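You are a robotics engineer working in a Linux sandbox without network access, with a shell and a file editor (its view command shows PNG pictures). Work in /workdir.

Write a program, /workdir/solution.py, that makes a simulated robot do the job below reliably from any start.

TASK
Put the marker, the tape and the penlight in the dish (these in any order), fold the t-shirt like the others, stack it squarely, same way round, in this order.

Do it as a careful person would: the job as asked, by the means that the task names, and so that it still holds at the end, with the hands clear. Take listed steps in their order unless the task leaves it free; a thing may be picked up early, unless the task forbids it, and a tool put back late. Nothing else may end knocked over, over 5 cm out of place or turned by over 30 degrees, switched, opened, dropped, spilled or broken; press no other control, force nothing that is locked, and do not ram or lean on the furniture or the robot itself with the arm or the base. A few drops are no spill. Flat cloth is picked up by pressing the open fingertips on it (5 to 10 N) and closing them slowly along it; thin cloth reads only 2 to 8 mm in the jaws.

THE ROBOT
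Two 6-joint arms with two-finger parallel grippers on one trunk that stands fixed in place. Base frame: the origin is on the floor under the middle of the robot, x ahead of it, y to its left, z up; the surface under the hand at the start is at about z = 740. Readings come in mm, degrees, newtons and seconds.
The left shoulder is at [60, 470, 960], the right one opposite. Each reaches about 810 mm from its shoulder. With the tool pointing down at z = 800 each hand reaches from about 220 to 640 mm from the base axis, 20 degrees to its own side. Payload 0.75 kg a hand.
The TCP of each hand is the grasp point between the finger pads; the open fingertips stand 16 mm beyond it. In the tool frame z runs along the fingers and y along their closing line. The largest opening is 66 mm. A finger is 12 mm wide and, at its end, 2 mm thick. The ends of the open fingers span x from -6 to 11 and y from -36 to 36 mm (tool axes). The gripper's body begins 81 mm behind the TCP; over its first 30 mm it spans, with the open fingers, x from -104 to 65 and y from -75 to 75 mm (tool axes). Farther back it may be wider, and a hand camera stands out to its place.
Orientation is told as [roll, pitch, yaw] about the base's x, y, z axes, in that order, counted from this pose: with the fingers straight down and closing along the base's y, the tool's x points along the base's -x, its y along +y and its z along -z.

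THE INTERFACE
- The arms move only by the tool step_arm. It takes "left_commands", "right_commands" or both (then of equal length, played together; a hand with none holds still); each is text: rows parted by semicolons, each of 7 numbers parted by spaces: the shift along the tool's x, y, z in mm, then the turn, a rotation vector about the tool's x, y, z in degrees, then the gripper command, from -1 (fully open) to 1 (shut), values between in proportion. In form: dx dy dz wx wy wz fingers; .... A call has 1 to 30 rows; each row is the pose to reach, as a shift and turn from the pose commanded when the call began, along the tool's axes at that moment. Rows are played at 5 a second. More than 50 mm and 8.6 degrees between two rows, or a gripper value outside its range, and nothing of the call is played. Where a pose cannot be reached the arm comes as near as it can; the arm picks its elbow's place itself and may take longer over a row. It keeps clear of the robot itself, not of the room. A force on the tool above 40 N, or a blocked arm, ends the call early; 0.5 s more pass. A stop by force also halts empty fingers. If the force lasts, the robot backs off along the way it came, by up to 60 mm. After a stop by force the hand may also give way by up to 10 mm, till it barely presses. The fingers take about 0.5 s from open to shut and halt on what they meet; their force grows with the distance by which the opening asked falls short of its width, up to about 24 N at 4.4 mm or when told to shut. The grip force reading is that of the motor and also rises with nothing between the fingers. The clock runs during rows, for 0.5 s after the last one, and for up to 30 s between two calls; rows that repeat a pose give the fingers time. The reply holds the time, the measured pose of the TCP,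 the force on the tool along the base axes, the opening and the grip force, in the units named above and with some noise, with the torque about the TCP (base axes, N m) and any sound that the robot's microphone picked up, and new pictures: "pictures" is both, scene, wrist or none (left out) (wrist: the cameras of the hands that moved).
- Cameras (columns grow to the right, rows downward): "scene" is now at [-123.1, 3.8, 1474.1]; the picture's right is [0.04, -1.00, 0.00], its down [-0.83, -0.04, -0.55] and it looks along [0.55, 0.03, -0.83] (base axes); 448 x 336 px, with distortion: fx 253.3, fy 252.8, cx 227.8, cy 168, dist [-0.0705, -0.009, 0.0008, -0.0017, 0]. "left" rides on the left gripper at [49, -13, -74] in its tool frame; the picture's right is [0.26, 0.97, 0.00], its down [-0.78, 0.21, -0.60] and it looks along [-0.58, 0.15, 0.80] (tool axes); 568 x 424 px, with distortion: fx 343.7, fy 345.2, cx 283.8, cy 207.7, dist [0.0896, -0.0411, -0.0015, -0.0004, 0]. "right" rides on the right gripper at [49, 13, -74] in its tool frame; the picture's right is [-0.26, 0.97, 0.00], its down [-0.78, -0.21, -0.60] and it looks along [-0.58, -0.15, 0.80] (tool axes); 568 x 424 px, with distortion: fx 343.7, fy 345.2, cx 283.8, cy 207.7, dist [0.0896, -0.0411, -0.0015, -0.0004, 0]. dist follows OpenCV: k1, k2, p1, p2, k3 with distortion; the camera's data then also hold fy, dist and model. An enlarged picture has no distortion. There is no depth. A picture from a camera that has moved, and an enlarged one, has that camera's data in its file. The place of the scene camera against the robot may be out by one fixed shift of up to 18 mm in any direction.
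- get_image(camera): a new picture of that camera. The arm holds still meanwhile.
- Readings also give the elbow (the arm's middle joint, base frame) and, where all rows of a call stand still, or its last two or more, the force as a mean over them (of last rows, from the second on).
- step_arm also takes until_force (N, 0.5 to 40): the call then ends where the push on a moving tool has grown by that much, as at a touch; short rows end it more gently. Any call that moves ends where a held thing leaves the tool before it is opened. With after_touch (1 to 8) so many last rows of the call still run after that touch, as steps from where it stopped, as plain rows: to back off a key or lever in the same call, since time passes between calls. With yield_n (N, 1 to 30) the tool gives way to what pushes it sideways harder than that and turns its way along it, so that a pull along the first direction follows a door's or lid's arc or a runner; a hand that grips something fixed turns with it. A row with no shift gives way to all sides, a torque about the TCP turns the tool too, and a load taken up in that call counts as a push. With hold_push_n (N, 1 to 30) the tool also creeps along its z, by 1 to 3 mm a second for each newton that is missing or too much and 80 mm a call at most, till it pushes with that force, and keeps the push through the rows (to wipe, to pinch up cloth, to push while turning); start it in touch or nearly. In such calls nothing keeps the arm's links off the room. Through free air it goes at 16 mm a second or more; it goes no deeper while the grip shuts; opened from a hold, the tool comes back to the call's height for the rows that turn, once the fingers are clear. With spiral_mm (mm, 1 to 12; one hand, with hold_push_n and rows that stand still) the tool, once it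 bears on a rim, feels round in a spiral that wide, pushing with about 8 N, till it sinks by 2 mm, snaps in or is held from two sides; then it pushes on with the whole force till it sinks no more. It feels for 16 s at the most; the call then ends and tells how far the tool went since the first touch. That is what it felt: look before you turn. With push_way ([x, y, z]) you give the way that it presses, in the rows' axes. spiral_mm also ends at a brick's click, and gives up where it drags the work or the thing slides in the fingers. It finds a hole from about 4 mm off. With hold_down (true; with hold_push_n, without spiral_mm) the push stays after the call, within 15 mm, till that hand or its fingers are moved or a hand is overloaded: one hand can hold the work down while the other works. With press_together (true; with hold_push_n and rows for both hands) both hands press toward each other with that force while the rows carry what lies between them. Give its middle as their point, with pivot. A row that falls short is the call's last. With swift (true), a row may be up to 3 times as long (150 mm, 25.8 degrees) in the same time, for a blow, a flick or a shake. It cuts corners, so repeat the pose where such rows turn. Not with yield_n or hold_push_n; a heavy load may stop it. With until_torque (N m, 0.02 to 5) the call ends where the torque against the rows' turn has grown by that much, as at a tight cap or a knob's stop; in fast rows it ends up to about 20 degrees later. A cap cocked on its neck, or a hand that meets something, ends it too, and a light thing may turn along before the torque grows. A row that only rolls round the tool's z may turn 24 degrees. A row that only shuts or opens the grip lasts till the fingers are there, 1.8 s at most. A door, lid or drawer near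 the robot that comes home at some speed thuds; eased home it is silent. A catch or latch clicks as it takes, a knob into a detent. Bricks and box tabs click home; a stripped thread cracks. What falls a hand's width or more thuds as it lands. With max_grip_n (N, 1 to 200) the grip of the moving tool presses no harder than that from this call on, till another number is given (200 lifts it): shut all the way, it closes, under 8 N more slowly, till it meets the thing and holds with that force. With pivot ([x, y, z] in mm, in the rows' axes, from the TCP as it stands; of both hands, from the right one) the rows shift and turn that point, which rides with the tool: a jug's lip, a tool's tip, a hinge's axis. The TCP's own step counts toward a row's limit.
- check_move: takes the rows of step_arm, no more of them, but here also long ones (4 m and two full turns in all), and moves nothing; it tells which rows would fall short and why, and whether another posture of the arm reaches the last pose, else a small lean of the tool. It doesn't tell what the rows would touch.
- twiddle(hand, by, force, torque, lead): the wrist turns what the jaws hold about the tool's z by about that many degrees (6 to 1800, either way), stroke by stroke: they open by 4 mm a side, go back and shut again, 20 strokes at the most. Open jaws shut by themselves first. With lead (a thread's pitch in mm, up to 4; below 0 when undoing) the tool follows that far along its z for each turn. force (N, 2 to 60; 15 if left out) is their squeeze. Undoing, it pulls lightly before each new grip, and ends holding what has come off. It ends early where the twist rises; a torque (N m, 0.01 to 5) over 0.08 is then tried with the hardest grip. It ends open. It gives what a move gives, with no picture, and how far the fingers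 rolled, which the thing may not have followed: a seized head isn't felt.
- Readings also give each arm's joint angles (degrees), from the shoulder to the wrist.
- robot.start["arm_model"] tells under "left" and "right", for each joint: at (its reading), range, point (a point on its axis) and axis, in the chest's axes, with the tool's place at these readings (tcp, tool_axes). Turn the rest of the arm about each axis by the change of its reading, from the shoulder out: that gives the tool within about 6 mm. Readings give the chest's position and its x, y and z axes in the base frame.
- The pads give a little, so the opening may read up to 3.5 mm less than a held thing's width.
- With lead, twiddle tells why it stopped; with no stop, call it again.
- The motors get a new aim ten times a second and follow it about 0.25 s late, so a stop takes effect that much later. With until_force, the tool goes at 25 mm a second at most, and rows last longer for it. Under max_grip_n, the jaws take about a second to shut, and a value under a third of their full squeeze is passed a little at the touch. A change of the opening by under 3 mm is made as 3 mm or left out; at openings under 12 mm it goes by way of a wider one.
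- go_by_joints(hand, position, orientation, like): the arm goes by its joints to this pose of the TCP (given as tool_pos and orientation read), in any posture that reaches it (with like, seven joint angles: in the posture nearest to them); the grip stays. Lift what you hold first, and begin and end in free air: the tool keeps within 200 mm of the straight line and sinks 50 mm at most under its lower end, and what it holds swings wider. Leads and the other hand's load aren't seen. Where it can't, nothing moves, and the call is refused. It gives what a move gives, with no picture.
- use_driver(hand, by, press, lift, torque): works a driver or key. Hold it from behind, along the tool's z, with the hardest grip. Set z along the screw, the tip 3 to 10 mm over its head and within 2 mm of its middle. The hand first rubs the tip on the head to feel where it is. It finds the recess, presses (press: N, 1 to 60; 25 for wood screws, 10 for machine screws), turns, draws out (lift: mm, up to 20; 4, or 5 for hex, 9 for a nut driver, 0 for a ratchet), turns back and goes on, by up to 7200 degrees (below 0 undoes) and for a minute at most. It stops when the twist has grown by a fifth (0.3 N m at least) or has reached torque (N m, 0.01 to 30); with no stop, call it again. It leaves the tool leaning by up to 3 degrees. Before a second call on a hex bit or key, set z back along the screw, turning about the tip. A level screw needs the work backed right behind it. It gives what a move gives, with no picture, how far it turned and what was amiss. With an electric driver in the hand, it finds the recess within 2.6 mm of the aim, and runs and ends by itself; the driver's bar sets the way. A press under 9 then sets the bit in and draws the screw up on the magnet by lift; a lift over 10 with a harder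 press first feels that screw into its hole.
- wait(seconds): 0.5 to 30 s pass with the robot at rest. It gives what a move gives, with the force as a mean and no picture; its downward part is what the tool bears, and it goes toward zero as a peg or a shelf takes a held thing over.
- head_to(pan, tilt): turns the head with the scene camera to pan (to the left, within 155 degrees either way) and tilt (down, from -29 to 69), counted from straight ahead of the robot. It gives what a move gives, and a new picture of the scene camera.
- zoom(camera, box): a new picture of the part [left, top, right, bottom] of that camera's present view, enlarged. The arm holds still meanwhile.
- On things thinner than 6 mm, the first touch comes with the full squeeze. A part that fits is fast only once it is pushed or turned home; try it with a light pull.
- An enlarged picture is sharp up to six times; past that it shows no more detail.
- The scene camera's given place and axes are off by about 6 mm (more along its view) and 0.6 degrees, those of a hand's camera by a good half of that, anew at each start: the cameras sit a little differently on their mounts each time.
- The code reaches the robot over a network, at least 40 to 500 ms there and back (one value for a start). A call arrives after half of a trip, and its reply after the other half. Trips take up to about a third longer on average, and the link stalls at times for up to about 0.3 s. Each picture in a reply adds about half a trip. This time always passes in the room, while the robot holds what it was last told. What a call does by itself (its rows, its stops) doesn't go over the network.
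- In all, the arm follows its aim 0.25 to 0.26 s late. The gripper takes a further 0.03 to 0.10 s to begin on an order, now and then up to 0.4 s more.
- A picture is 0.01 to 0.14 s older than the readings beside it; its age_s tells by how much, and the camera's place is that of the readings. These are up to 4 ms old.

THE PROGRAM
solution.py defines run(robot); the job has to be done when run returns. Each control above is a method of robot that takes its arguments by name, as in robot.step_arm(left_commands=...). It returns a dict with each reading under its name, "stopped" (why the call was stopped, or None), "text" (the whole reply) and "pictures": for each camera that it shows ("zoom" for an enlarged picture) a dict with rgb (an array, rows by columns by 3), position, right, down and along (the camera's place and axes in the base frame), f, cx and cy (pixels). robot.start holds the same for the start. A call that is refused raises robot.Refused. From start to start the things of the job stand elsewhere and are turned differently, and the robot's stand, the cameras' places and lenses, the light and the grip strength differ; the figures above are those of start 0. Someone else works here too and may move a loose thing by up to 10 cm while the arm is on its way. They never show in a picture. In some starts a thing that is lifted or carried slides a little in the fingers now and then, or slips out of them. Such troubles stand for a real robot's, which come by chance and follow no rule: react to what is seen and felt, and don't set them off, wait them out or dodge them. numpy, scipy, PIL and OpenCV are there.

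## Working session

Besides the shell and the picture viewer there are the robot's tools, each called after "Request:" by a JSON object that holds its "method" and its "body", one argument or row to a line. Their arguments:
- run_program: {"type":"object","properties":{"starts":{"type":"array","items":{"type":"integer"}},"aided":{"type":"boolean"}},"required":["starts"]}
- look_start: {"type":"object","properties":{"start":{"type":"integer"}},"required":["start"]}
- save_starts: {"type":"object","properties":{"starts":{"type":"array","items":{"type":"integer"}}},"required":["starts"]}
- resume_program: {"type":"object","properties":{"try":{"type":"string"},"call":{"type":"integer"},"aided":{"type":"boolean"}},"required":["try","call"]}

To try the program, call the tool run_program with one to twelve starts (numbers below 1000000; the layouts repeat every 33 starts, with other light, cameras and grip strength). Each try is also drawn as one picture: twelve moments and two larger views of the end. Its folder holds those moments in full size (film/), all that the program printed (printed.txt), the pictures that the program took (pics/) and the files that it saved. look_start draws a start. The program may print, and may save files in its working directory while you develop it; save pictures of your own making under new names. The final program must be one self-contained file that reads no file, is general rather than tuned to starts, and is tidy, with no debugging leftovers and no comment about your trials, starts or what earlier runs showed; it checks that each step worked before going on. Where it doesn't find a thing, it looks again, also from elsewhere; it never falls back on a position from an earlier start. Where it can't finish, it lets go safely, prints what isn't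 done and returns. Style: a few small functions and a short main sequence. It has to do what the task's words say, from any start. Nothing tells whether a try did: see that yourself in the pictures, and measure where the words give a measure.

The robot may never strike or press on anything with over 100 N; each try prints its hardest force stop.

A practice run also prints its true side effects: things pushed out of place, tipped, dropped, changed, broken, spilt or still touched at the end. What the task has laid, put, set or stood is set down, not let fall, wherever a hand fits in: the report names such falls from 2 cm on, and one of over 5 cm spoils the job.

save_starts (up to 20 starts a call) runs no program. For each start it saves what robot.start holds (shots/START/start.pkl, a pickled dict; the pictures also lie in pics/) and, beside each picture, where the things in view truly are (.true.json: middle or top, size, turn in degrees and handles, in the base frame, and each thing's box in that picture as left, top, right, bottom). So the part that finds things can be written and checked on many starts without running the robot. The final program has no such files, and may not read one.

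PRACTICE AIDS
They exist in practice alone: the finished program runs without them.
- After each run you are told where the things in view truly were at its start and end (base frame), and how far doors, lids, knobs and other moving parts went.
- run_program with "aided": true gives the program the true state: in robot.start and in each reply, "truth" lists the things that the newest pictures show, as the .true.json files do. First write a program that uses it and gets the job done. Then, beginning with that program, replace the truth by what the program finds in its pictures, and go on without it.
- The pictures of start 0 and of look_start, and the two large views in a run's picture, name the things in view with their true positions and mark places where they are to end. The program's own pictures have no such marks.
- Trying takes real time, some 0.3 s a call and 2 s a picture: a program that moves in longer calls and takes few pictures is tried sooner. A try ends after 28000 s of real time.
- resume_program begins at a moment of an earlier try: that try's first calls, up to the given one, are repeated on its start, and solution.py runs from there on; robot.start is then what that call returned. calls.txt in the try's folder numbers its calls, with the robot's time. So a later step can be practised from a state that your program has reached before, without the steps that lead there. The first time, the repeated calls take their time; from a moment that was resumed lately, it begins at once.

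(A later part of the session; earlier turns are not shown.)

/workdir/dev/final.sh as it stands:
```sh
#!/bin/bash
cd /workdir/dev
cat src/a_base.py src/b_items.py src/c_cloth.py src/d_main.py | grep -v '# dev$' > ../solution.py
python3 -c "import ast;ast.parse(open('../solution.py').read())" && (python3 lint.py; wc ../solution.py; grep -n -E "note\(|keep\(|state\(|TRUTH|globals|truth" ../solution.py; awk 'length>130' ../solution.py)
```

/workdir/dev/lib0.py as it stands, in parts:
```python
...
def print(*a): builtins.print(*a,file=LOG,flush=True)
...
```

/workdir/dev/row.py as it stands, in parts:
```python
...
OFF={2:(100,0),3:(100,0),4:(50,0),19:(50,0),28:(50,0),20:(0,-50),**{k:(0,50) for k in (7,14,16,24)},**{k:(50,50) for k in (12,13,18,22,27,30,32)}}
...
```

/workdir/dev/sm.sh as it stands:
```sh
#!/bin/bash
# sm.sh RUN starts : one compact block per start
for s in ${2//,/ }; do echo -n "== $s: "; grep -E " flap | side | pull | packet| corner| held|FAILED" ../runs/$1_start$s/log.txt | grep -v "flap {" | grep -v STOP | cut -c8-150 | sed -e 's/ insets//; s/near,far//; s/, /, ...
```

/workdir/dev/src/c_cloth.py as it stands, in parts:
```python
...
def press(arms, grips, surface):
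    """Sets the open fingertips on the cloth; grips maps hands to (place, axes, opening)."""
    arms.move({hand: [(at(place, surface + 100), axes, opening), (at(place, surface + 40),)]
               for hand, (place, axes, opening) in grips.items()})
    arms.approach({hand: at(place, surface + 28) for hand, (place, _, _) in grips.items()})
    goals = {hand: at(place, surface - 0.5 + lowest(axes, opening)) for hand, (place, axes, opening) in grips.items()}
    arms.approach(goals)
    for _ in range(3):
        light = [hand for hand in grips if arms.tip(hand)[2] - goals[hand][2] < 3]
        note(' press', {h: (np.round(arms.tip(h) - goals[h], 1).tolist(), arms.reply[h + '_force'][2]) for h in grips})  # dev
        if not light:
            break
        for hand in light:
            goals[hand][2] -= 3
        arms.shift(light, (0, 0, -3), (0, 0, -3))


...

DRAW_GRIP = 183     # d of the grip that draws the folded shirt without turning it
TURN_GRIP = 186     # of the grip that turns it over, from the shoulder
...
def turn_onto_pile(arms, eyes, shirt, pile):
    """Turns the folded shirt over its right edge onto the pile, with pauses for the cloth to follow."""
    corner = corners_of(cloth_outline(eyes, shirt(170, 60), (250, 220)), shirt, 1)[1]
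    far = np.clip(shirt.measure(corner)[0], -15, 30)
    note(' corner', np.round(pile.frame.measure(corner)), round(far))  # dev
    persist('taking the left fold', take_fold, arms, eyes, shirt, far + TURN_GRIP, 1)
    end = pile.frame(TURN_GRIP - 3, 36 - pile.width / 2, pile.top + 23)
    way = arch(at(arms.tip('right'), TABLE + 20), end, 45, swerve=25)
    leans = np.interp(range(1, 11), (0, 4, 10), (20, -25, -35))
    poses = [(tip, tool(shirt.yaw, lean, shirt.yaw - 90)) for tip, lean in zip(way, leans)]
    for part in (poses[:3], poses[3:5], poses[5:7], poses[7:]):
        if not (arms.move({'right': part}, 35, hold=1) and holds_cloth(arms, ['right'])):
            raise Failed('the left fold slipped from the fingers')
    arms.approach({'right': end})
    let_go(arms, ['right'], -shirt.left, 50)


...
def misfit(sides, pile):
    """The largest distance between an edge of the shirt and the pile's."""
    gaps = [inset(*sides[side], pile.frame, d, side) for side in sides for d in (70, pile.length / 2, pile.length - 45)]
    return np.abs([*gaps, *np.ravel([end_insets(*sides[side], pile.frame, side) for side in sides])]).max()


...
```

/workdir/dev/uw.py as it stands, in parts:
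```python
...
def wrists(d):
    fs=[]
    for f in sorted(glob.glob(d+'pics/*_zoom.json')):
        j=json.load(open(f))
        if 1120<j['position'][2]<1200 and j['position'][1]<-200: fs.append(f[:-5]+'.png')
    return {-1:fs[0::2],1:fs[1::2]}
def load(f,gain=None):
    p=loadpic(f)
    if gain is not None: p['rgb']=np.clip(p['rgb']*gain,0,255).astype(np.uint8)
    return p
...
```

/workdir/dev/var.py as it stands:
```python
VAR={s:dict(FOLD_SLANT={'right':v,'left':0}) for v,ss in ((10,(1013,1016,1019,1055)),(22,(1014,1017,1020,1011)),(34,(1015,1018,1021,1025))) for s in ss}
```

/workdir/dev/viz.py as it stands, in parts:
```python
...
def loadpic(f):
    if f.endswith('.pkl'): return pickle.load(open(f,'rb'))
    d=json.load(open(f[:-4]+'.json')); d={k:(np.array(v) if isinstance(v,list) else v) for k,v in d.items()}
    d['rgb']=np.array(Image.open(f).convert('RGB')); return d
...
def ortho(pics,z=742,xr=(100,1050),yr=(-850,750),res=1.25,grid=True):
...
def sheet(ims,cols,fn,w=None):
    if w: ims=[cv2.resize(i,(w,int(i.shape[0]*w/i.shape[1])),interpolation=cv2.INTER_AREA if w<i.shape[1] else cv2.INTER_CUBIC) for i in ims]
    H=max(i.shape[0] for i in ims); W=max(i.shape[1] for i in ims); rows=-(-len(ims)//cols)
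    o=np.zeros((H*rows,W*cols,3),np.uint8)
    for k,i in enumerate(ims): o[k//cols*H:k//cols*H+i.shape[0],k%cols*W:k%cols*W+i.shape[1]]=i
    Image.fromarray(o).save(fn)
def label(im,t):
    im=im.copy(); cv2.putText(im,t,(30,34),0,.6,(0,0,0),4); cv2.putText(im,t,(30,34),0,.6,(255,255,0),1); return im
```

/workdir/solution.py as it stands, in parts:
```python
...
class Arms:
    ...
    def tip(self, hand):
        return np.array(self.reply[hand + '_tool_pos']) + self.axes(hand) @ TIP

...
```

```bash
cd /workdir/dev; S=1013,1016,1019,1055,1014,1017,1020,1011,1015,1018,1021,1025; ./sm.sh 033 $S; for s in ${S//,/ }; do echo -n "$s "; grep -E " along " ../runs/033_start$s/log.txt | cut -c15- | tr -d ' ' | tr '\n' ' '; grep " fold " ../runs/033_start$s/log.txt | tail -1 | cut -c8-32; done; grep -B2 -A1 "passed its" ../runs/033_start1016/log.txt | cut -c1-200; python3 wv.py 033 $S -1 4 380
```

```text
== 1013:  fr 138 7.1| fr 138 -1.9| fl 106 7.7| fl 106 -1.5| packet [118,114,108,-141,-133,-135] 241| corner [6 380] 14|
   R [54,36,8,7,27] [-14 22]| L [-1,0,-3,-3,-4] [-13 -4]| pull 315 29 -4 25 12| pull 60 61 -2 50 20| held 3.9| held 3.6|
   R [5,2,-3,0,7] [-5 3]| L [-4,-3,-4,4,3] [-12 -5]|
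== 1016:  fr 138 6.1| fr 138 -0.4| fl 106 7.5| fl 106 -0.1| packet [122,115,111,-144,-137,-133] 245| corner [12 386] 20|
   R [51,25,10,11,24] [-3 16]| L [-13,-8,-8,-9,-8] [-19 -0]| pull 315 25 -8 21 1| pull 60 61 -13 50 14| held 6.2| held 3.5|
   R [6,4,1,5,7] [-2 5]| L [-12,-7,-5,-5,-5] [-19 -5]|
== 1019:  fr 138 4.6| fr 138 0.1| fl 106 2.6| packet [118,111,107,-144,-142,-141] 247| corner [-1 385] 7|
   R [24,11,3,10,19] [-9 3]| L [-12,-11,-10,-13,-22] [6 -6]| pull 315 22 -22 22 7| pull 60 28 -12 24 8| held 4.8| held 4.8|
   R [3,1,-2,1,5] [3 -9]| L [-10,-6,-8,-8,-8] [-1 -9]|
== 1055:  fr 138 7.9| fr 138 -0.6| fl 106 2.5| packet [112,113,117,-144,-140,-139] 248| corner [-6 377] 2|
   R [14,3,10,11,26] [7 -11]| L [-5,-5,-7,-10,-15] [7 -3]| pull 321 27 -15 23 -9| pull 60 14 -6 18 8| held 7.2| held 3.8|
   R [8,0,23,-11,-4] [-1 -9]| L [2,1,1,-2,-9] [2 -13]|
== 1014:  fr 138 8.8| fr 138 -1.3| fl 106 7.5| fl 106 0.7| packet [113,115,110,-153,-133,-124] 241| corner [8 375] 16|
   R [51,28,10,9,18] [-14 19]| L [-7,-5,-7,-8,-10] [-2 -8]| pull 315 21 -10 17 12| pull 60 61 -8 50 17| held 7.7| held 4.2|
   R [2,0,-3,1,4] [-1 -4]| L [-5,-1,5,9,10] [-3 -10]|
== 1017:  fr 138 14.0| fr 138 -3.1| fl 106 9.3| fl 106 -2.0| packet [110,114,112,-149,-135,-125] 242| corner [-6 367] 2|
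   R [25,12,6,10,24] [4 12]| L [-5,-6,-6,-6,-5] [7 -9]| pull 323 26 -5 22 -6| pull 61 30 -5 26 10| held 7.4| held 4.5|
   R [1,-1,13,-2,1] [7 -8]| L [-5,-2,1,-1,-8] [3 -9]|
== 1020:  fr 138 13.0| fr 138 -3.5| fl 106 6.5| fl 106 -1.1| packet [111,113,110,-144,-139,-133] 243| corner [-13 372] -5|
   R [22,9,8,10,26] [-18 14]| L [-6,-6,-7,-10,-11] [-3 -5]| pull 323 27 -11 23 15| pull 60 26 -6 22 12| held 3.6| held 3.9|
   R [2,3,1,3,10] [1 -2]| L [-6,-6,-6,-8,-6] [-8 -7]|
== 1011:  fr 138 7.2| fr 138 1.8| fl 106 0.8| packet [113,111,108,-143,-138,-134] 242| corner [-13 365] -5|
   R [20,8,1,10,24] [1 -15]| L [-11,-7,-7,-7,-7] [6 -4]| pull 321 27 -7 23 -3| pull 61 23 -11 19 8| held 3.7| held 3.7|
   R [0,0,-5,-7,2] [3 -8]| L [-1,4,9,14,16] [-2 -9]|
== 1015:  fr 138 13.7| fr 138 0.0| fl 106 4.9| fl 106 1.6| packet [117,114,111,-146,-136,-126] 242| corner [8 377] 16|
   R [14,10,12,14,22] [13 -7]| L [-14,-9,-7,-1,-8] [10 -4]| pull 308 22 -8 18 -10| pull 60 14 -15 18 8| held 7.0| held 4.9|
   R [0,17,41,-8,-5] [14 -12]| L [2,1,1,5,-3] [12 -11]|FAILED an edge of the t-shirt lies 28 mm from the pile's ['stacking it squarely','putting the full dish back']|
== 1018:  fr 138 13.7| fr 138 0.5| fl 106 -0.1| packet [114,112,115,-146,-129,-118] 236| corner [0 372] 8|
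   R [11,5,1,7,21] [2 -11]| L [1,-5,-5,-6,-5] [-1 0]| pull 328 23 -5 19 -4| pull 60 12 1 18 8| held 7.2| held 3.2|
   R [2,-3,11,-5,0] [2 -11]| L [4,2,1,4,7] [-8 -9]|
== 1021:  fr 138 15.2| fr 138 -0.5| fl 106 7.0| fl 106 -2.2| packet [118,110,104,-148,-134,-124] 237| corner [14 381] 22|
   R [24,11,2,7,12] [7 2]| L [-6,-4,-6,1,3] [6 -9]| pull 60 31 -6 27 8| held 4.1|
   R [-4,-6,-7,1,13] [9 -10]| L [-2,1,6,11,12] [11 -11]|
== 1025:  fr 138 17.7| fr 138 0.1| fl 106 3.7| fl 106 0.5| packet [115,113,107,-149,-137,-128] 242| corner [11 384] 19|
   R [18,10,8,11,26] [12 1]| L [-16,-12,-6,-4,-6] [4 -6]| pull 314 26 -7 22 -10| pull 60 26 -18 22 8| held 7.3| held 3.3|
   R [12,7,2,-5,-2] [4 -11]| L [-12,-8,-7,5,7] [-6 -9]|
1013 .8stoppedinrow13(righthand):theforceonthetoolchangedbyasmuchaswasasked;thecommandedposenowliesontherow'sline,asfaralongasthetoolgot17[]{'right':(array([376.,-582.,745.]),array([4.,3.,30.]))} [0,148,145,143,139,138,138,142] [0,140,138,134,132,131,128,131] [115,0,114,113,113,111,108,106] [107,0,95,105,104,101,97,94]  fold 239 turned 3.3 neck
1016 .6stoppedinrow13(righthand):theforceonthetoolchangedbyasmuchaswasasked;thecommandedposenowliesontherow'sline,asfaralongasthetoolgot17[]{'right':(array([377.,-583.,745.]),array([5.,3.,30.]))} [135,146,144,141,140,139,136,137] [0,140,137,135,133,132,131,128] [0,39,114,113,112,112,111,109] [0,35,107,106,105,104,103,101]  fold 244 turned 2.3 neck
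1019 .5stoppedinrow13(righthand):theforceonthetoolchangedbyasmuchaswasasked;thecommandedposenowliesontherow'sline,asfaralongasthetoolgot17[]{'right':(array([378.,-584.,745.]),array([3.,4.,32.]))} 5.8stoppedinrow2(lefthand):theforceonthetoolchangedbyasmuchaswasasked;thecommandedposenowliesontherow'sline,asfaralongasthetoolgot2[]{'left':(array([411.,415.,747.]),array([-0.,-3.,6.]))} [144,143,141,139,137,138,139,136] [139,139,137,135,133,133,133,131] [0,0,110,109,107,107,105,103]  fold 247 turned 0.3 neck
1055 .9stoppedinrow14(righthand):theforceonthetoolchangedbyasmuchaswasasked;thecommandedposenowliesontherow'sline,asfaralongasthetoolgot17[]{'right':(array([423.,-537.,745.]),array([4.,-3.,31.]))} 2.7stoppedinrow2(lefthand):theforceonthetoolchangedbyasmuchaswasasked;thecommandedposenowliesontherow'sline,asfaralongasthetoolgot2[]{'left':(array([394.,482.,748.]),array([-4.,-4.,2.]))} 3.7stoppedinrow2(lefthand):theforceonthetoolchangedbyasmuchaswasasked;thecommandedposenowliesontherow'sline,asfaralongasthetoolgot2[]{'left':(array([335.,431.,744.]),array([5.,1.,5.]))} [119,148,146,144,143,144,144,142] [87,140,138,137,135,134,135,133] [0,0,107,108,107,108,108,109]  fold 252 turned -3.5 nec
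1014 .0stoppedinrow13(righthand):theforceonthetoolchangedbyasmuchaswasasked;thecommandedposenowliesontherow'sline,asfaralongasthetoolgot17[]{'right':(array([378.,-533.,745.]),array([3.,4.,30.]))} [104,154,147,142,137,135,134,135] [0,141,137,132,127,125,123,120] [0,65,113,114,113,111,108,106] [0,0,106,106,107,106,102,99]  fold 241 turned 1.6 neck
1017 .4stoppedinrow15(righthand):theforceonthetoolchangedbyasmuchaswasasked;thecommandedposenowliesontherow'sline,asfaralongasthetoolgot17[]{'right':(array([425.,-534.,745.]),array([3.,-3.,30.]))} [0,156,154,150,146,143,142,139] [0,134,138,134,131,129,127,122] [0,110,110,110,115,117,114,115] [0,90,100,101,103,104,104,96]  fold 243 turned -0.7 nec
1020 .6stoppedinrow13(righthand):theforceonthetoolchangedbyasmuchaswasasked;thecommandedposenowliesontherow'sline,asfaralongasthetoolgot17[]{'right':(array([424.,-537.,745.]),array([3.,3.,32.]))} 1.9stoppedinrow2(lefthand):theforceonthetoolchangedbyasmuchaswasasked;thecommandedposenowliesontherow'sline,asfaralongasthetoolgot2[]{'left':(array([414.,478.,748.]),array([3.,-8.,9.]))} 0.1stoppedinrow3(lefthand):theforceonthetoolchangedbyasmuchaswasasked;thecommandedposenowliesontherow'sline,asfaralongasthetoolgot3[]{'left':(array([364.,416.,743.]),array([4.,1.,8.]))} [125,154,151,148,143,141,138,136] [0,138,136,133,129,126,123,120] [0,108,112,112,112,111,110,107] [0,25,105,105,104,104,103,101]  fold 247 turned -1.6 nec
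1011 .8stoppedinrow13(righthand):theforceonthetoolchangedbyasmuchaswasasked;thecommandedposenowliesontherow'sline,asfaralongasthetoolgot17[]{'right':(array([375.,-586.,745.]),array([3.,3.,30.]))} [149,146,144,141,139,139,138,137] [142,140,138,136,133,132,130,127] [109,106,0,0,106,106,104,104]  fold 250 turned -5.8 nec
1015 .6stoppedinrow13(righthand):theforceonthetoolchangedbyasmuchaswasasked;thecommandedposenowliesontherow'sline,asfaralongasthetoolgot17[]{'right':(array([378.,-582.,745.]),array([3.,4.,31.]))} 9.1stoppedinrow2(lefthand):theforceonthetoolchangedbyasmuchaswasasked;thecommandedposenowliesontherow'sline,asfaralongasthetoolgot2[]{'left':(array([350.,409.,749.]),array([-1.,-4.,5.]))} 4.1stoppedinrow2(lefthand):theforceonthetoolchangedbyasmuchaswasasked;thecommandedposenowliesontherow'sline,asfaralongasthetoolgot2[]{'left':(array([301.,347.,743.]),array([5.,0.,6.]))} [157,153,150,146,142,139,136,132] [144,140,136,131,128,125,123,115] [115,0,110,111,110,110,109,106] [111,0,0,107,106,107,106,103]  fold 245 turned -1.2 nec
1018 .2stoppedinrow13(righthand):theforceonthetoolchangedbyasmuchaswasasked;thecommandedposenowliesontherow'sline,asfaralongasthetoolgot17[]{'right':(array([427.,-587.,745.]),array([3.,3.,31.]))} 8.7stoppedinrow2(righthand):theforceonthetoolchangedbyasmuchaswasasked;thecommandedposenowliesontherow'sline,asfaralongasthetoolgot2[]{'right':(array([330.,59.,751.]),array([4.,-3.,-0.]))} [161,156,149,144,142,137,133,131] [147,142,135,130,126,123,120,113] [108,0,0,0,105,105,105,108]  fold 243 turned -3.5 nec
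1021 .6stoppedinrow13(righthand):theforceonthetoolchangedbyasmuchaswasasked;thecommandedposenowliesontherow'sline,asfaralongasthetoolgot17[]{'right':(array([378.,-585.,745.]),array([3.,4.,30.]))} 6.6stoppedinrow2(lefthand):theforceonthetoolchangedbyasmuchaswasasked;thecommandedposenowliesontherow'sline,asfaralongasthetoolgot2[]{'left':(array([349.,394.,746.]),array([1.,-4.,7.]))} [161,156,152,146,139,135,131,127] [147,140,135,130,124,120,117,109] [117,0,0,113,113,110,109,106] [112,0,0,104,103,100,97,96]  fold 235 turned 3.4 neck
1025 .5stoppedinrow13(righthand):theforceonthetoolchangedbyasmuchaswasasked;thecommandedposenowliesontherow'sline,asfaralongasthetoolgot17[]{'right':(array([472.,-586.,745.]),array([2.,2.,32.]))} .8stoppedinrow2(righthand):theforceonthetoolchangedbyasmuchaswasasked;thecommandedposenowliesontherow'sline,asfaralongasthetoolgot2[]{'right':(array([399.,21.,757.]),array([3.,-6.,-6.]))} [162,158,153,147,143,138,134,133] [144,140,135,130,125,123,119,114] [114,0,0,95,110,108,106,104] [112,108,0,86,106,104,101,98]  fold 245 turned 1.1 neck
[ 467]  press {'left': ([-1.0, 1.3, 2.0], 6.6), 'right': ([1.4, -0.1, 1.9], 23.9)}
[ 480]  press {'left': ([-0.6, 1.0, 4.7], 14.9), 'right': ([1.7, -0.1, 4.9], 33.8)}
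[ 493] STOP 215.8 stopped in row 1 (right hand): the force on the tool passed its limit at 47 N (the readings are from after the stop); the commanded pose is now the measured one 2 [] {'left': (array(
[ 507]  pinch {'left': 2.2, 'right': 3.0} t 216.9
```

View /workdir/dev/out/b.png

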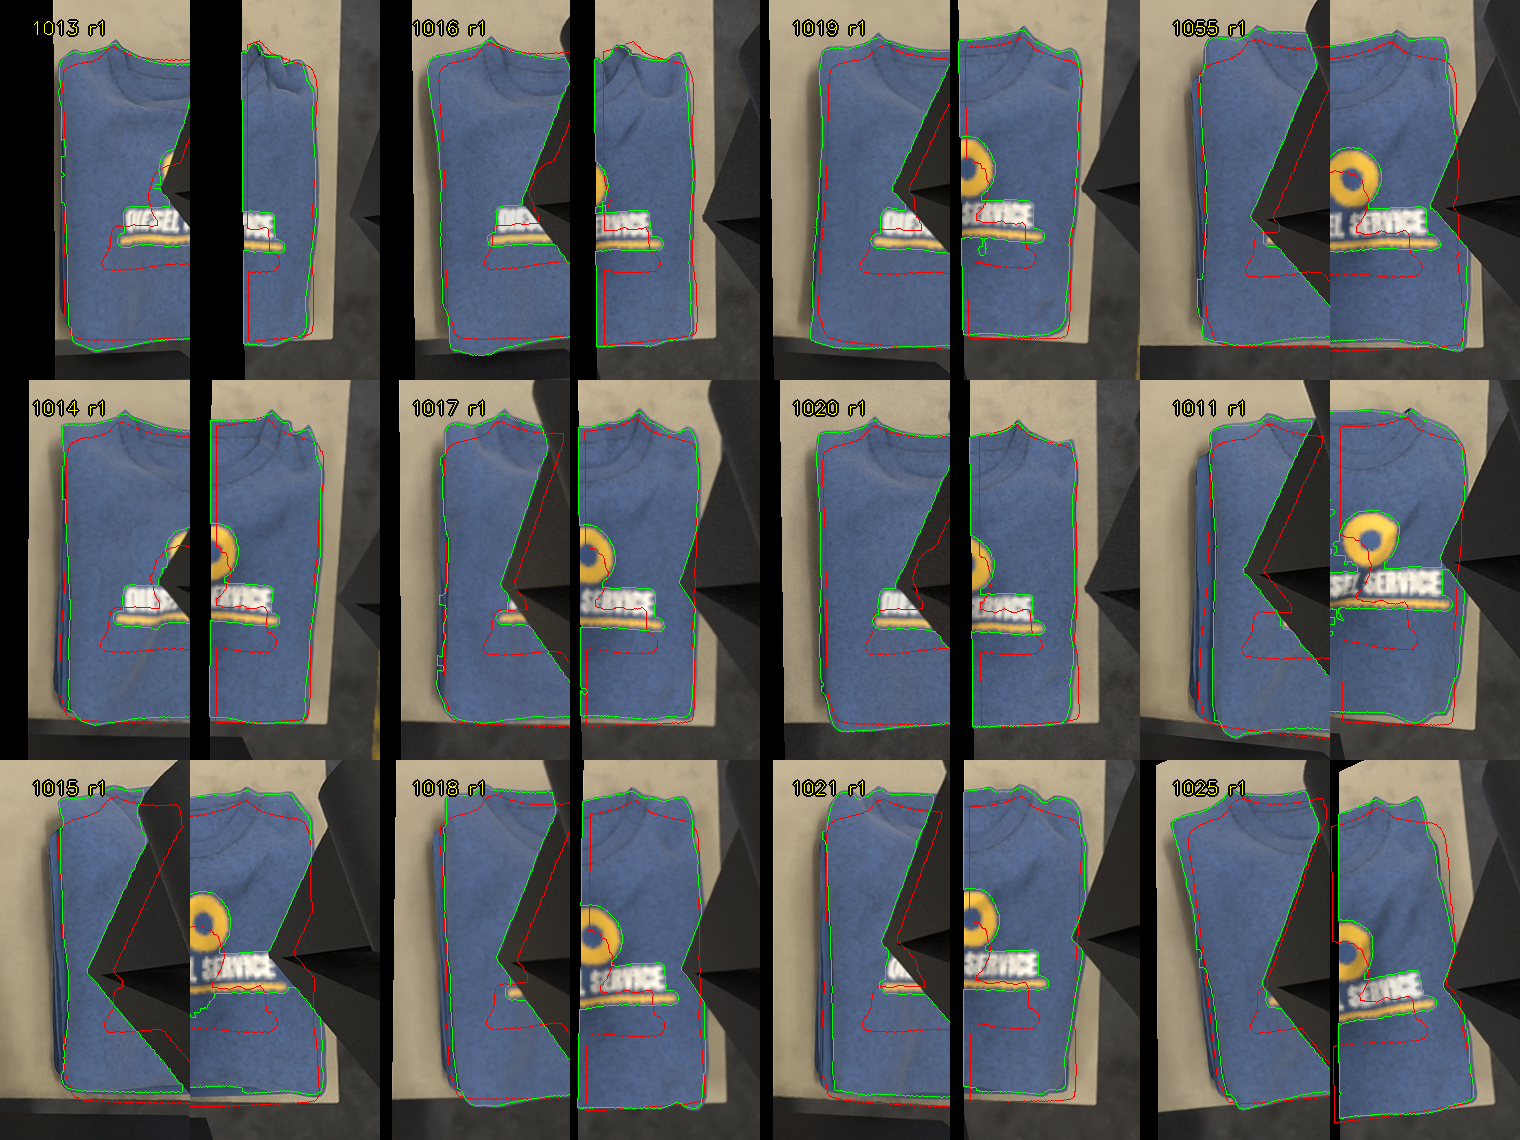

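```bash
cd /workdir/dev; cat > cr2.py <<'E'
import glob,re,numpy as np,sys
rows=[]
for d in sorted(sum((glob.glob(f'../runs/{r}_start*') for r in sys.argv[1].split(',')),[])):
    t=open(d+'/log.txt').read()
    f=re.findall(r' fold (-?\d+) turned (-?[\d.]+)',t); pk=re.findall(r' packet \[(.*?)\] (\d+)',t); c=re.findall(r' corner \[ *(-?[\d.]+) +(-?[\d.]+)\] (-?\d+)',t)
    L=re.findall(r' side 1 insets \[(.*?)\] near,far \[ *(\S+) +(\S+)\]',t); R=re.findall(r' side -1 insets \[(.*?)\] near,far \[ *(\S+) +(\S+)\]',t)
    if not(f and L and pk and c): continue
    g=lambda s:[int(x) for x in s.split(',')]
    tg=184 if "'TURN_GRIP': 184" in t else 186 if '033' in d else 192
    pin=re.findall(r" pinch \{'right': ([\d.]+)\}",t)
    p=g(pk[-1][0]); R0=g(R[0][0]); s=int(d.split('start')[1])%33
    from row import OFF; ox,oy=OFF.get(s,(0,0))
    rows.append([float(f[-1][1]),float(c[-1][2]),tg,p[5]-p[3],p[2]-p[0],float(pin[-1]),float(pin[-2]),ox,R0[0],R0[4],float(R[0][2]),float(R[0][1]),float(L[0][1])])
    print(d[8:].ljust(14),rows[-1])
a=np.array(rows); n='turn far tg rtaper ltaper pinchT pinchD ox | R0far R0near Rfarend Rnearend Lnearend'.split()
print(n); print(np.round(a.mean(0),1)); print(np.round(a.std(0),1)); print(np.round(np.corrcoef(a.T),2))
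for cols in ([0],[1],[0,1],[0,1,2],[0,1,2,3,5]):
  X=np.c_[a[:,cols]-a[:,cols].mean(0),np.ones(len(a))]
  for k in (8,9,10):
    b=np.linalg.lstsq(X,a[:,k],rcond=None)[0]; print(cols,k,np.round(b,2),round((a[:,k]-X@b).std(),1))
E
python3 cr2.py 022,024,030,033; grep -E "pick|STOP|lifted|set " ../runs/033_start1011/log.txt | cut -c1-150 | head -40
```

```text
022_start0     [2.7, 17.0, 192, 5, -3, 8.6, 7.6, 0, 34, 14, -2.0, 1.0, 5.0]
022_start13    [-1.6, -15.0, 192, -1, 4, 9.0, 7.8, 50, 30, 28, 11.0, -5.0, 1.0]
022_start18    [3.6, 23.0, 192, 9, -7, 8.2, 6.0, 50, 46, 39, 19.0, 10.0, -6.0]
022_start20    [-0.5, 11.0, 192, -2, -4, 8.2, 9.7, 0, 37, 18, 16.0, -17.0, -12.0]
022_start21    [-0.9, 10.0, 192, -4, -6, 8.7, 8.0, 0, 13, 6, -14.0, 5.0, 6.0]
022_start25    [-1.6, 21.0, 192, -1, -3, 9.3, 9.7, 0, 14, 21, -6.0, 13.0, -4.0]
022_start28    [4.0, 18.0, 192, 4, -8, 7.8, 7.7, 50, 41, 47, 11.0, 12.0, -5.0]
022_start30    [-1.7, 4.0, 192, -3, 7, 9.0, 9.0, 50, 42, 27, 15.0, -2.0, -4.0]
022_start32    [-4.2, 1.0, 192, 2, 3, 9.0, 9.0, 50, 12, 24, -12.0, -2.0, -3.0]
022_start6     [-1.2, 4.0, 192, -2, 1, 8.2, 9.8, 0, 21, 24, -3.0, -17.0, -1.0]
022_start7     [2.0, 25.0, 192, 5, -3, 7.1, 8.8, 0, 52, 27, 20.0, -8.0, -10.0]
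024_start33    [-0.3, 3.0, 192, -2, -5, 7.6, 6.8, 0, 26, 22, -9.0, -2.0, -2.0]
024_start35    [-0.8, -4.0, 192, 0, -4, 9.2, 8.0, 100, 12, 32, 10.0, 4.0, -5.0]
024_start36    [3.8, 15.0, 192, 2, -8, 7.6, 6.2, 100, 64, 28, 16.0, -11.0, -11.0]
024_start37    [0.8, 7.0, 192, -2, -14, 8.6, 7.8, 50, 12, 10, -7.0, -3.0, -2.0]
024_start38    [2.2, 15.0, 192, 9, -10, 8.1, 7.1, 0, 50, 10, 15.0, -2.0, -1.0]
024_start39    [-2.8, -1.0, 192, 0, -5, 8.4, 6.6, 0, 27, 11, -9.0, -6.0, 6.0]
024_start40    [-2.6, 3.0, 192, 5, -3, 9.2, 8.2, 0, 60, 20, 21.0, -6.0, -8.0]
024_start41    [0.4, 10.0, 192, 4, -9, 8.6, 7.6, 0, 55, 20, 16.0, -5.0, -0.0]
024_start42    [-0.3, 15.0, 192, 3, 1, 7.7, 6.7, 0, 29, 17, -4.0, 5.0, -2.0]
024_start43    [-1.4, -2.0, 192, -11, -14, 7.8, 9.8, 0, 22, 13, -1.0, 9.0, -2.0]
024_start44    [-0.5, 7.0, 192, -4, -7, 9.7, 7.6, 0, 12, 13, -9.0, -4.0, 9.0]
030_start1002  [3.6, 16.0, 192, 5, 3, 8.8, 7.7, 50, 10, 45, 11.0, 5.0, -1.0]
030_start1003  [-0.8, 4.0, 184, -3, 0, 9.2, 8.0, 50, 11, 25, -1.0, -5.0, -7.0]
030_start1004  [0.4, 19.0, 192, -6, -6, 8.4, 7.6, 0, 30, 12, 5.0, 9.0, -8.0]
030_start1007  [-1.1, 2.0, 184, -7, -4, 8.1, 7.8, 0, 29, 18, -1.0, -5.0, 4.0]
030_start1008  [1.0, 19.0, 192, 4, -3, 8.4, 7.5, 50, 26, 13, 4.0, 6.0, -1.0]
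030_start1010  [-0.6, 6.0, 184, -4, -4, 8.7, 8.7, 0, 30, 13, 15.0, -16.0, -8.0]
030_start1022  [-3.3, -8.0, 192, -7, 3, 10.1, 7.6, 50, 14, 21, -11.0, -1.0, 1.0]
030_start1030  [-0.2, 3.0, 192, 3, 1, 8.8, 6.4, 0, 42, 24, 17.0, -12.0, -8.0]
030_start1046  [0.5, 7.0, 184, 7, -6, 7.9, 7.9, 0, 47, 14, 20.0, -14.0, -9.0]
030_start1061  [1.7, 13.0, 192, 5, -5, 8.4, 8.0, 0, 32, 24, 13.0, -6.0, -3.0]
030_start1073  [-0.7, 9.0, 184, 0, -8, 8.8, 7.9, 0, 29, 16, 12.0, -5.0, -1.0]
030_start34    [-3.3, 0.0, 184, -9, -4, 7.8, 7.8, 0, 11, 27, -9.0, -8.0, 10.0]
033_start1011  [-5.8, -5.0, 186, 9, -5, 7.8, 8.5, 0, 20, 24, -15.0, 1.0, 6.0]
033_start1013  [3.3, 14.0, 186, 6, -10, 7.8, 6.0, 0, 54, 27, 22.0, -14.0, -13.0]
033_start1014  [1.6, 16.0, 186, 29, -3, 8.0, 8.3, 0, 51, 18, 19.0, -14.0, -2.0]
033_start1015  [-1.2, 16.0, 186, 20, -6, 8.1, 7.3, 0, 14, 22, -7.0, 13.0, 10.0]
033_start1016  [2.3, 20.0, 186, 11, -11, 7.5, 8.3, 0, 51, 24, 16.0, -3.0, -19.0]
033_start1017  [-0.7, 2.0, 186, 24, 2, 9.0, 7.0, 50, 25, 24, 12.0, 4.0, 7.0]
033_start1018  [-3.5, 8.0, 186, 28, 1, 9.2, 6.4, 50, 11, 21, -11.0, 2.0, -1.0]
033_start1019  [0.3, 7.0, 186, 3, -11, 8.4, 8.7, 0, 24, 19, 3.0, -9.0, 6.0]
033_start1020  [-1.6, -5.0, 186, 11, -1, 8.3, 8.3, 50, 22, 26, 14.0, -18.0, -3.0]
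033_start1021  [3.4, 22.0, 186, 24, -14, 8.1, 8.5, 0, 24, 12, 2.0, 7.0, 6.0]
033_start1025  [1.1, 19.0, 186, 21, -8, 8.6, 7.6, 100, 18, 26, 1.0, 12.0, 4.0]
033_start1055  [-3.5, 2.0, 186, 5, 5, 8.7, 8.7, 50, 14, 26, -11.0, 7.0, 7.0]
['turn', 'far', 'tg', 'rtaper', 'ltaper', 'pinchT', 'pinchD', 'ox', '|', 'R0far', 'R0near', 'Rfarend', 'Rnearend', 'Lnearend']
[ -0.2   8.5 189.4   4.2  -4.2   8.4   7.9  21.7  29.3  21.6   4.7  -2.1
  -1.6]
[ 2.3  9.1  3.3  9.3  5.1  0.6  1.  30.7 15.3  8.4 11.4  8.7  6.5]
[[ 1.    0.72  0.15  0.22 -0.45 -0.39 -0.3   0.06  0.5   0.21  0.57  0.05
  -0.36]
 [ 0.72  1.    0.08  0.35 -0.38 -0.38 -0.12 -0.14  0.33  0.03  0.28  0.3
  -0.26]
 [ 0.15  0.08  1.   -0.36  0.1   0.13 -0.01  0.09  0.13  0.05  0.    0.19
  -0.15]
 [ 0.22  0.35 -0.36  1.   -0.04 -0.12 -0.25  0.14  0.14  0.11  0.18  0.15
   0.11]
 [-0.45 -0.38  0.1  -0.04  1.    0.43  0.06  0.27 -0.23  0.32 -0.11 -0.08
   0.07]
 [-0.39 -0.38  0.13 -0.12  0.43  1.    0.05  0.3  -0.45 -0.06 -0.24  0.13
   0.24]
 [-0.3  -0.12 -0.01 -0.25  0.06  0.05  1.   -0.2  -0.22 -0.12 -0.1  -0.09
  -0.02]
 [ 0.06 -0.14  0.09  0.14  0.27  0.3  -0.2   1.   -0.19  0.49  0.02  0.25
  -0.05]
 [ 0.5   0.33  0.13  0.14 -0.23 -0.45 -0.22 -0.19  1.    0.07  0.78 -0.37
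  -0.58]
 [ 0.21  0.03  0.05  0.11  0.32 -0.06 -0.12  0.49  0.07  1.    0.27  0.14
  -0.2 ]
 [ 0.57  0.28  0.    0.18 -0.11 -0.24 -0.1   0.02  0.78  0.27  1.   -0.39
  -0.65]
 [ 0.05  0.3   0.19  0.15 -0.08  0.13 -0.09  0.25 -0.37  0.14 -0.39  1.
   0.34]
 [-0.36 -0.26 -0.15  0.11  0.07  0.24 -0.02 -0.05 -0.58 -0.2  -0.65  0.34
   1.  ]]
[0] 8 [ 3.31 29.35] 13.2
[0] 9 [ 0.79 21.57] 8.2
[0] 10 [2.87 4.65] 9.4
[1] 8 [ 0.56 29.35] 14.4
[1] 9 [ 0.03 21.57] 8.4
[1] 10 [0.35 4.65] 11.0
[0, 1] 8 [ 3.56 -0.09 29.35] 13.2
[0, 1] 9 [ 1.47 -0.24 21.57] 8.1
[0, 1] 10 [ 3.91 -0.36  4.65] 9.1
[0, 1, 2] 8 [ 3.49 -0.08  0.24 29.35] 13.2
[0, 1, 2] 9 [ 1.46 -0.24  0.04 21.57] 8.1
[0, 1, 2] 10 [ 4.01 -0.37 -0.34  4.65] 9.0
[0, 1, 2, 3, 5] 8 [ 2.81 -0.27  0.77  0.2  -8.76 29.35] 12.3
[0, 1, 2, 3, 5] 9 [ 1.44 -0.3   0.21  0.15 -0.34 21.57] 8.0
[0, 1, 2, 3, 5] 10 [ 3.95 -0.43 -0.17  0.14 -0.68  4.65] 9.0
[  32] STOP 25.8 stopped in row 13 (right hand): the force on the tool changed by as much as was asked; the commanded pose now lies on the row's line,
[  70] pick left penlight [520. 342.] 162 (array([519., 341.]), 162, 19) {'centre': [521.0, 339.0, 749.0], 'yaw': 162.0}
[  89]  lifted True 29.2
[ 103]  set [289. 430.] [-0.9 -2.5  3.8] 29.2
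[ 114] pick right tape [ 425. -338.] 87 (array([ 424., -337.]), 86, 26) {'centre': [426.0, -337.0, 753.0], 'yaw': -95.0}
[ 127]  lifted True 42.5
[ 128] STOP 96.9 stopped in row 1 (right hand): the held thing left the tool; the commanded pose is now the measured one 11 [] {'right': (array([411.,
[ 142] pick right tape [ 415. -342.] 87 (array([ 411., -339.]), 87, 26) {'centre': [417.0, -341.0, 753.0], 'yaw': -93.0}
[ 166]  lifted True 51.4
[ 183]  set [411.   2.] [ 2.1 -0.5  0.7] 51.4
[ 230] pick left tape [411.   7.] 111 (array([408.,   7.]), 112, 26) {'centre': [410.0, 6.0, 756.0], 'yaw': -71.0}
[ 282]  lifted True 51.4
[ 298]  set [370. 389.] [-2.   1.3  2.5] 51.4
[ 307] pick right marker [ 310. -366.] 14 (array([ 310., -367.]), 14, 20) {'centre': [312.0, -365.0, 751.0], 'yaw': 13.0}
[ 318]  lifted True 16.6
[ 328]  set [411.   2.] [0.4 1.7 3.8] 16.6
[ 345] pick left marker [408.  13.] 110 (array([404.,  12.]), 110, 20) {'centre': [408.0, 13.0, 755.0], 'yaw': 110.0}
[ 401]  lifted False 3.3
[ 412] pick left marker [404.  12.] 110 (array([410.,  18.]), 105, 20) {'centre': [415.0, 19.0, 753.0], 'yaw': 105.0}
[ 465]  lifted True 15.5
[ 480]  set [305. 350.] [-0.6  0.2  0.5] 15.5
```

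```bash
cd /workdir/dev; cat > fc.py <<'E'
# far right corner close-ups: fc.py RUN:start,... cols w
from uw import *
ims=[]; w=int(sys.argv[3])
for rs in sys.argv[1].split(','):
    run,s=rs.split(':'); d=f'../runs/{run}_start{s}/'; W=wrists(d); ox,oy=OFF.get(int(s)%33,(0,0)); pile=G['Pile'](G['Frame']((561+ox,-587+oy),0.3),354,279,774)
    gain=G['white_balance'](loadpic(W[1][0])); b=load(W[-1][0],gain)
    for r in (1,len(W[-1])-1):
        c=load(W[-1][r],gain); under,over=G['outlines_on_pile'](b,c,pile,-1)
        sh=under[0]-G['patches_on'](pile,b,G['tint'](b)<0.78,pile.top-8)[0]; res=200/w
        im=ortho([c],z=pile.top+17,xr=(400+ox-sh[0],600+ox-sh[0]),yr=(-760+oy-sh[1],-560+oy-sh[1]),res=res,grid=False)[:w,:w].copy()
        im=np.clip(im*(170/np.median(im[im[...,2]>im[...,0]*1.3][:,2])),0,255).astype(np.uint8)
        cv2.polylines(im,[np.int32(np.c_[(-560+oy-under[:,1])/res,(600+ox-under[:,0])/res])],True,(255,0,0),1)
        ims.append(label(im,f'{s} r{r-1}'))
sheet(ims,int(sys.argv[2]),'out/b.png')
E
python3 fc.py 033:1013,033:1016,033:1014,031:2016,032:2033,031:2020,031:2021,032:2031,032:2032 6 250
```

```text
(no output)
```

View /workdir/dev/out/b.png

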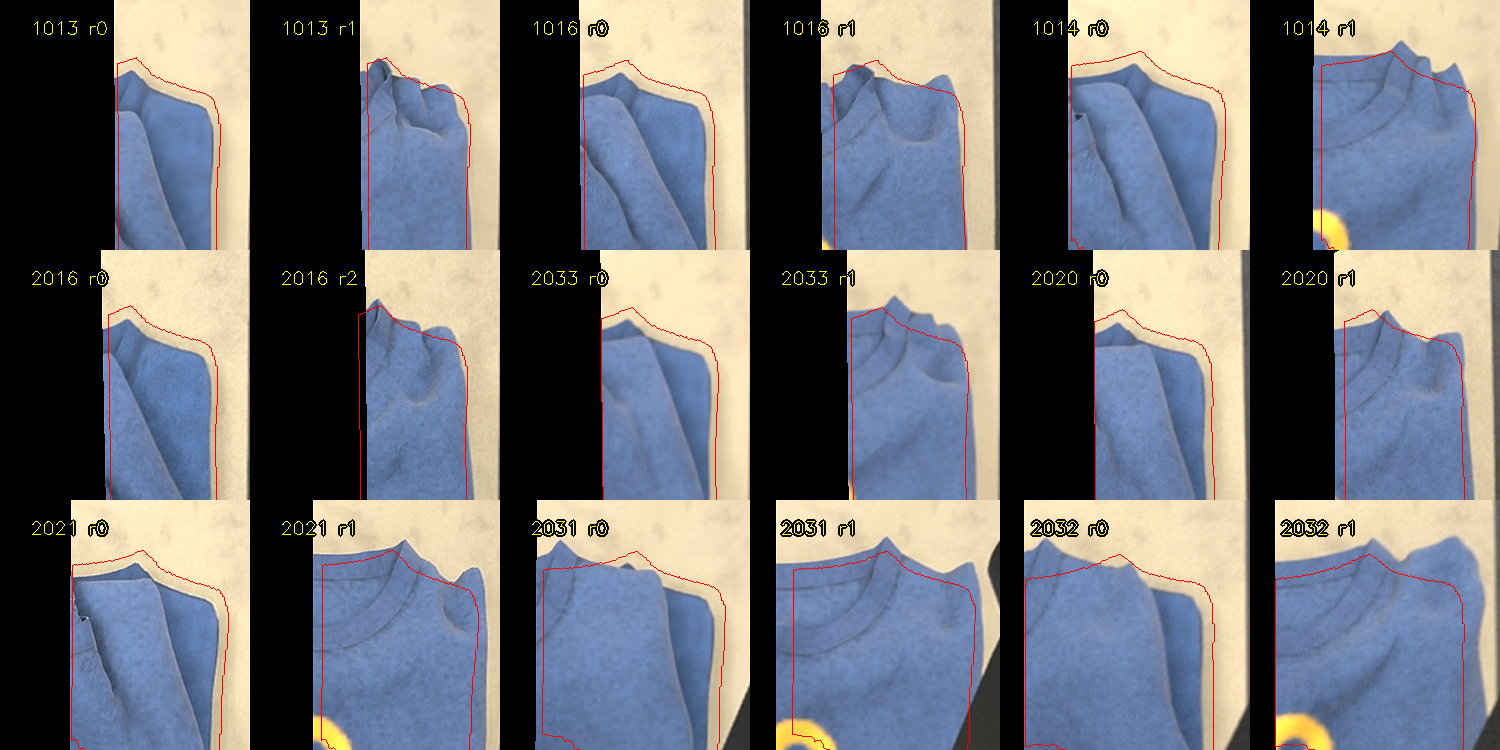

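```bash
cd /workdir/dev; python3 - <<'E'
def sub(f,a,b):
    s=open(f).read(); assert s.count(a)==1,(a,s.count(a)); open(f,'w').write(s.replace(a,b))
c='src/c_cloth.py'
sub(c,"DRAW_GRIP = 183 ","DRAW_GRIP = 179 ")
sub(c,"[0], -15, 30)","[0], -22, 30)")
sub(c,"for d in (70, pile.length / 2, pile.length - 45)]","for d in (70, pile.length - 90, pile.length - 45)]")
sub(c,'''    """The largest distance between an edge of the shirt and the pile's."""''','''    """The largest distance between an edge of the shirt and the pile's; the fingers hide the middle of one."""''')
sub(c,"if arms.tip(hand)[2] - goals[hand][2] < 3]","if arms.tip(hand)[2] - goals[hand][2] < 3 and arms.reply[hand + '_force'][2] < 22]")
E
echo "VAR={}" > var.py
./build.sh; python3 mock.py 2 | tail -2; ./final.sh; cp -r src src_034; cp ../solution.py sol_034.py; grep -n "FOLD_" ../solution.py
```

```text
built
Stopped, as an edge of the t-shirt lies 56 mm from the pile's. Not made sure of: stacking it squarely, putting the full dish back.
2 152 235.70000000000007
unused top set()
unused methods Failed []
unused methods Frame []
unused methods Arms []
unused methods Eyes []
 1201  7225 56261 ../solution.py
847:FOLD_LINES = {'right': 138, 'left': 106}    # the left side grows and the right one shrinks in turning over
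848:FOLD_SLACK = {'right': 22, 'left': 36}      # by which a sleeve is laid short at first
849:FOLD_SLANT = {'right': 15, 'left': 0}       # and toward the neck, which keeps the fold's near end from flaring
950:    side, line = SIDE[hand], FOLD_LINES[hand]
953:    end = shirt(d - FOLD_SLANT[hand], side * (2 * line + FOLD_SLACK[hand]) - w, TABLE + 28)
975:    for hand in FOLD_LINES:
```

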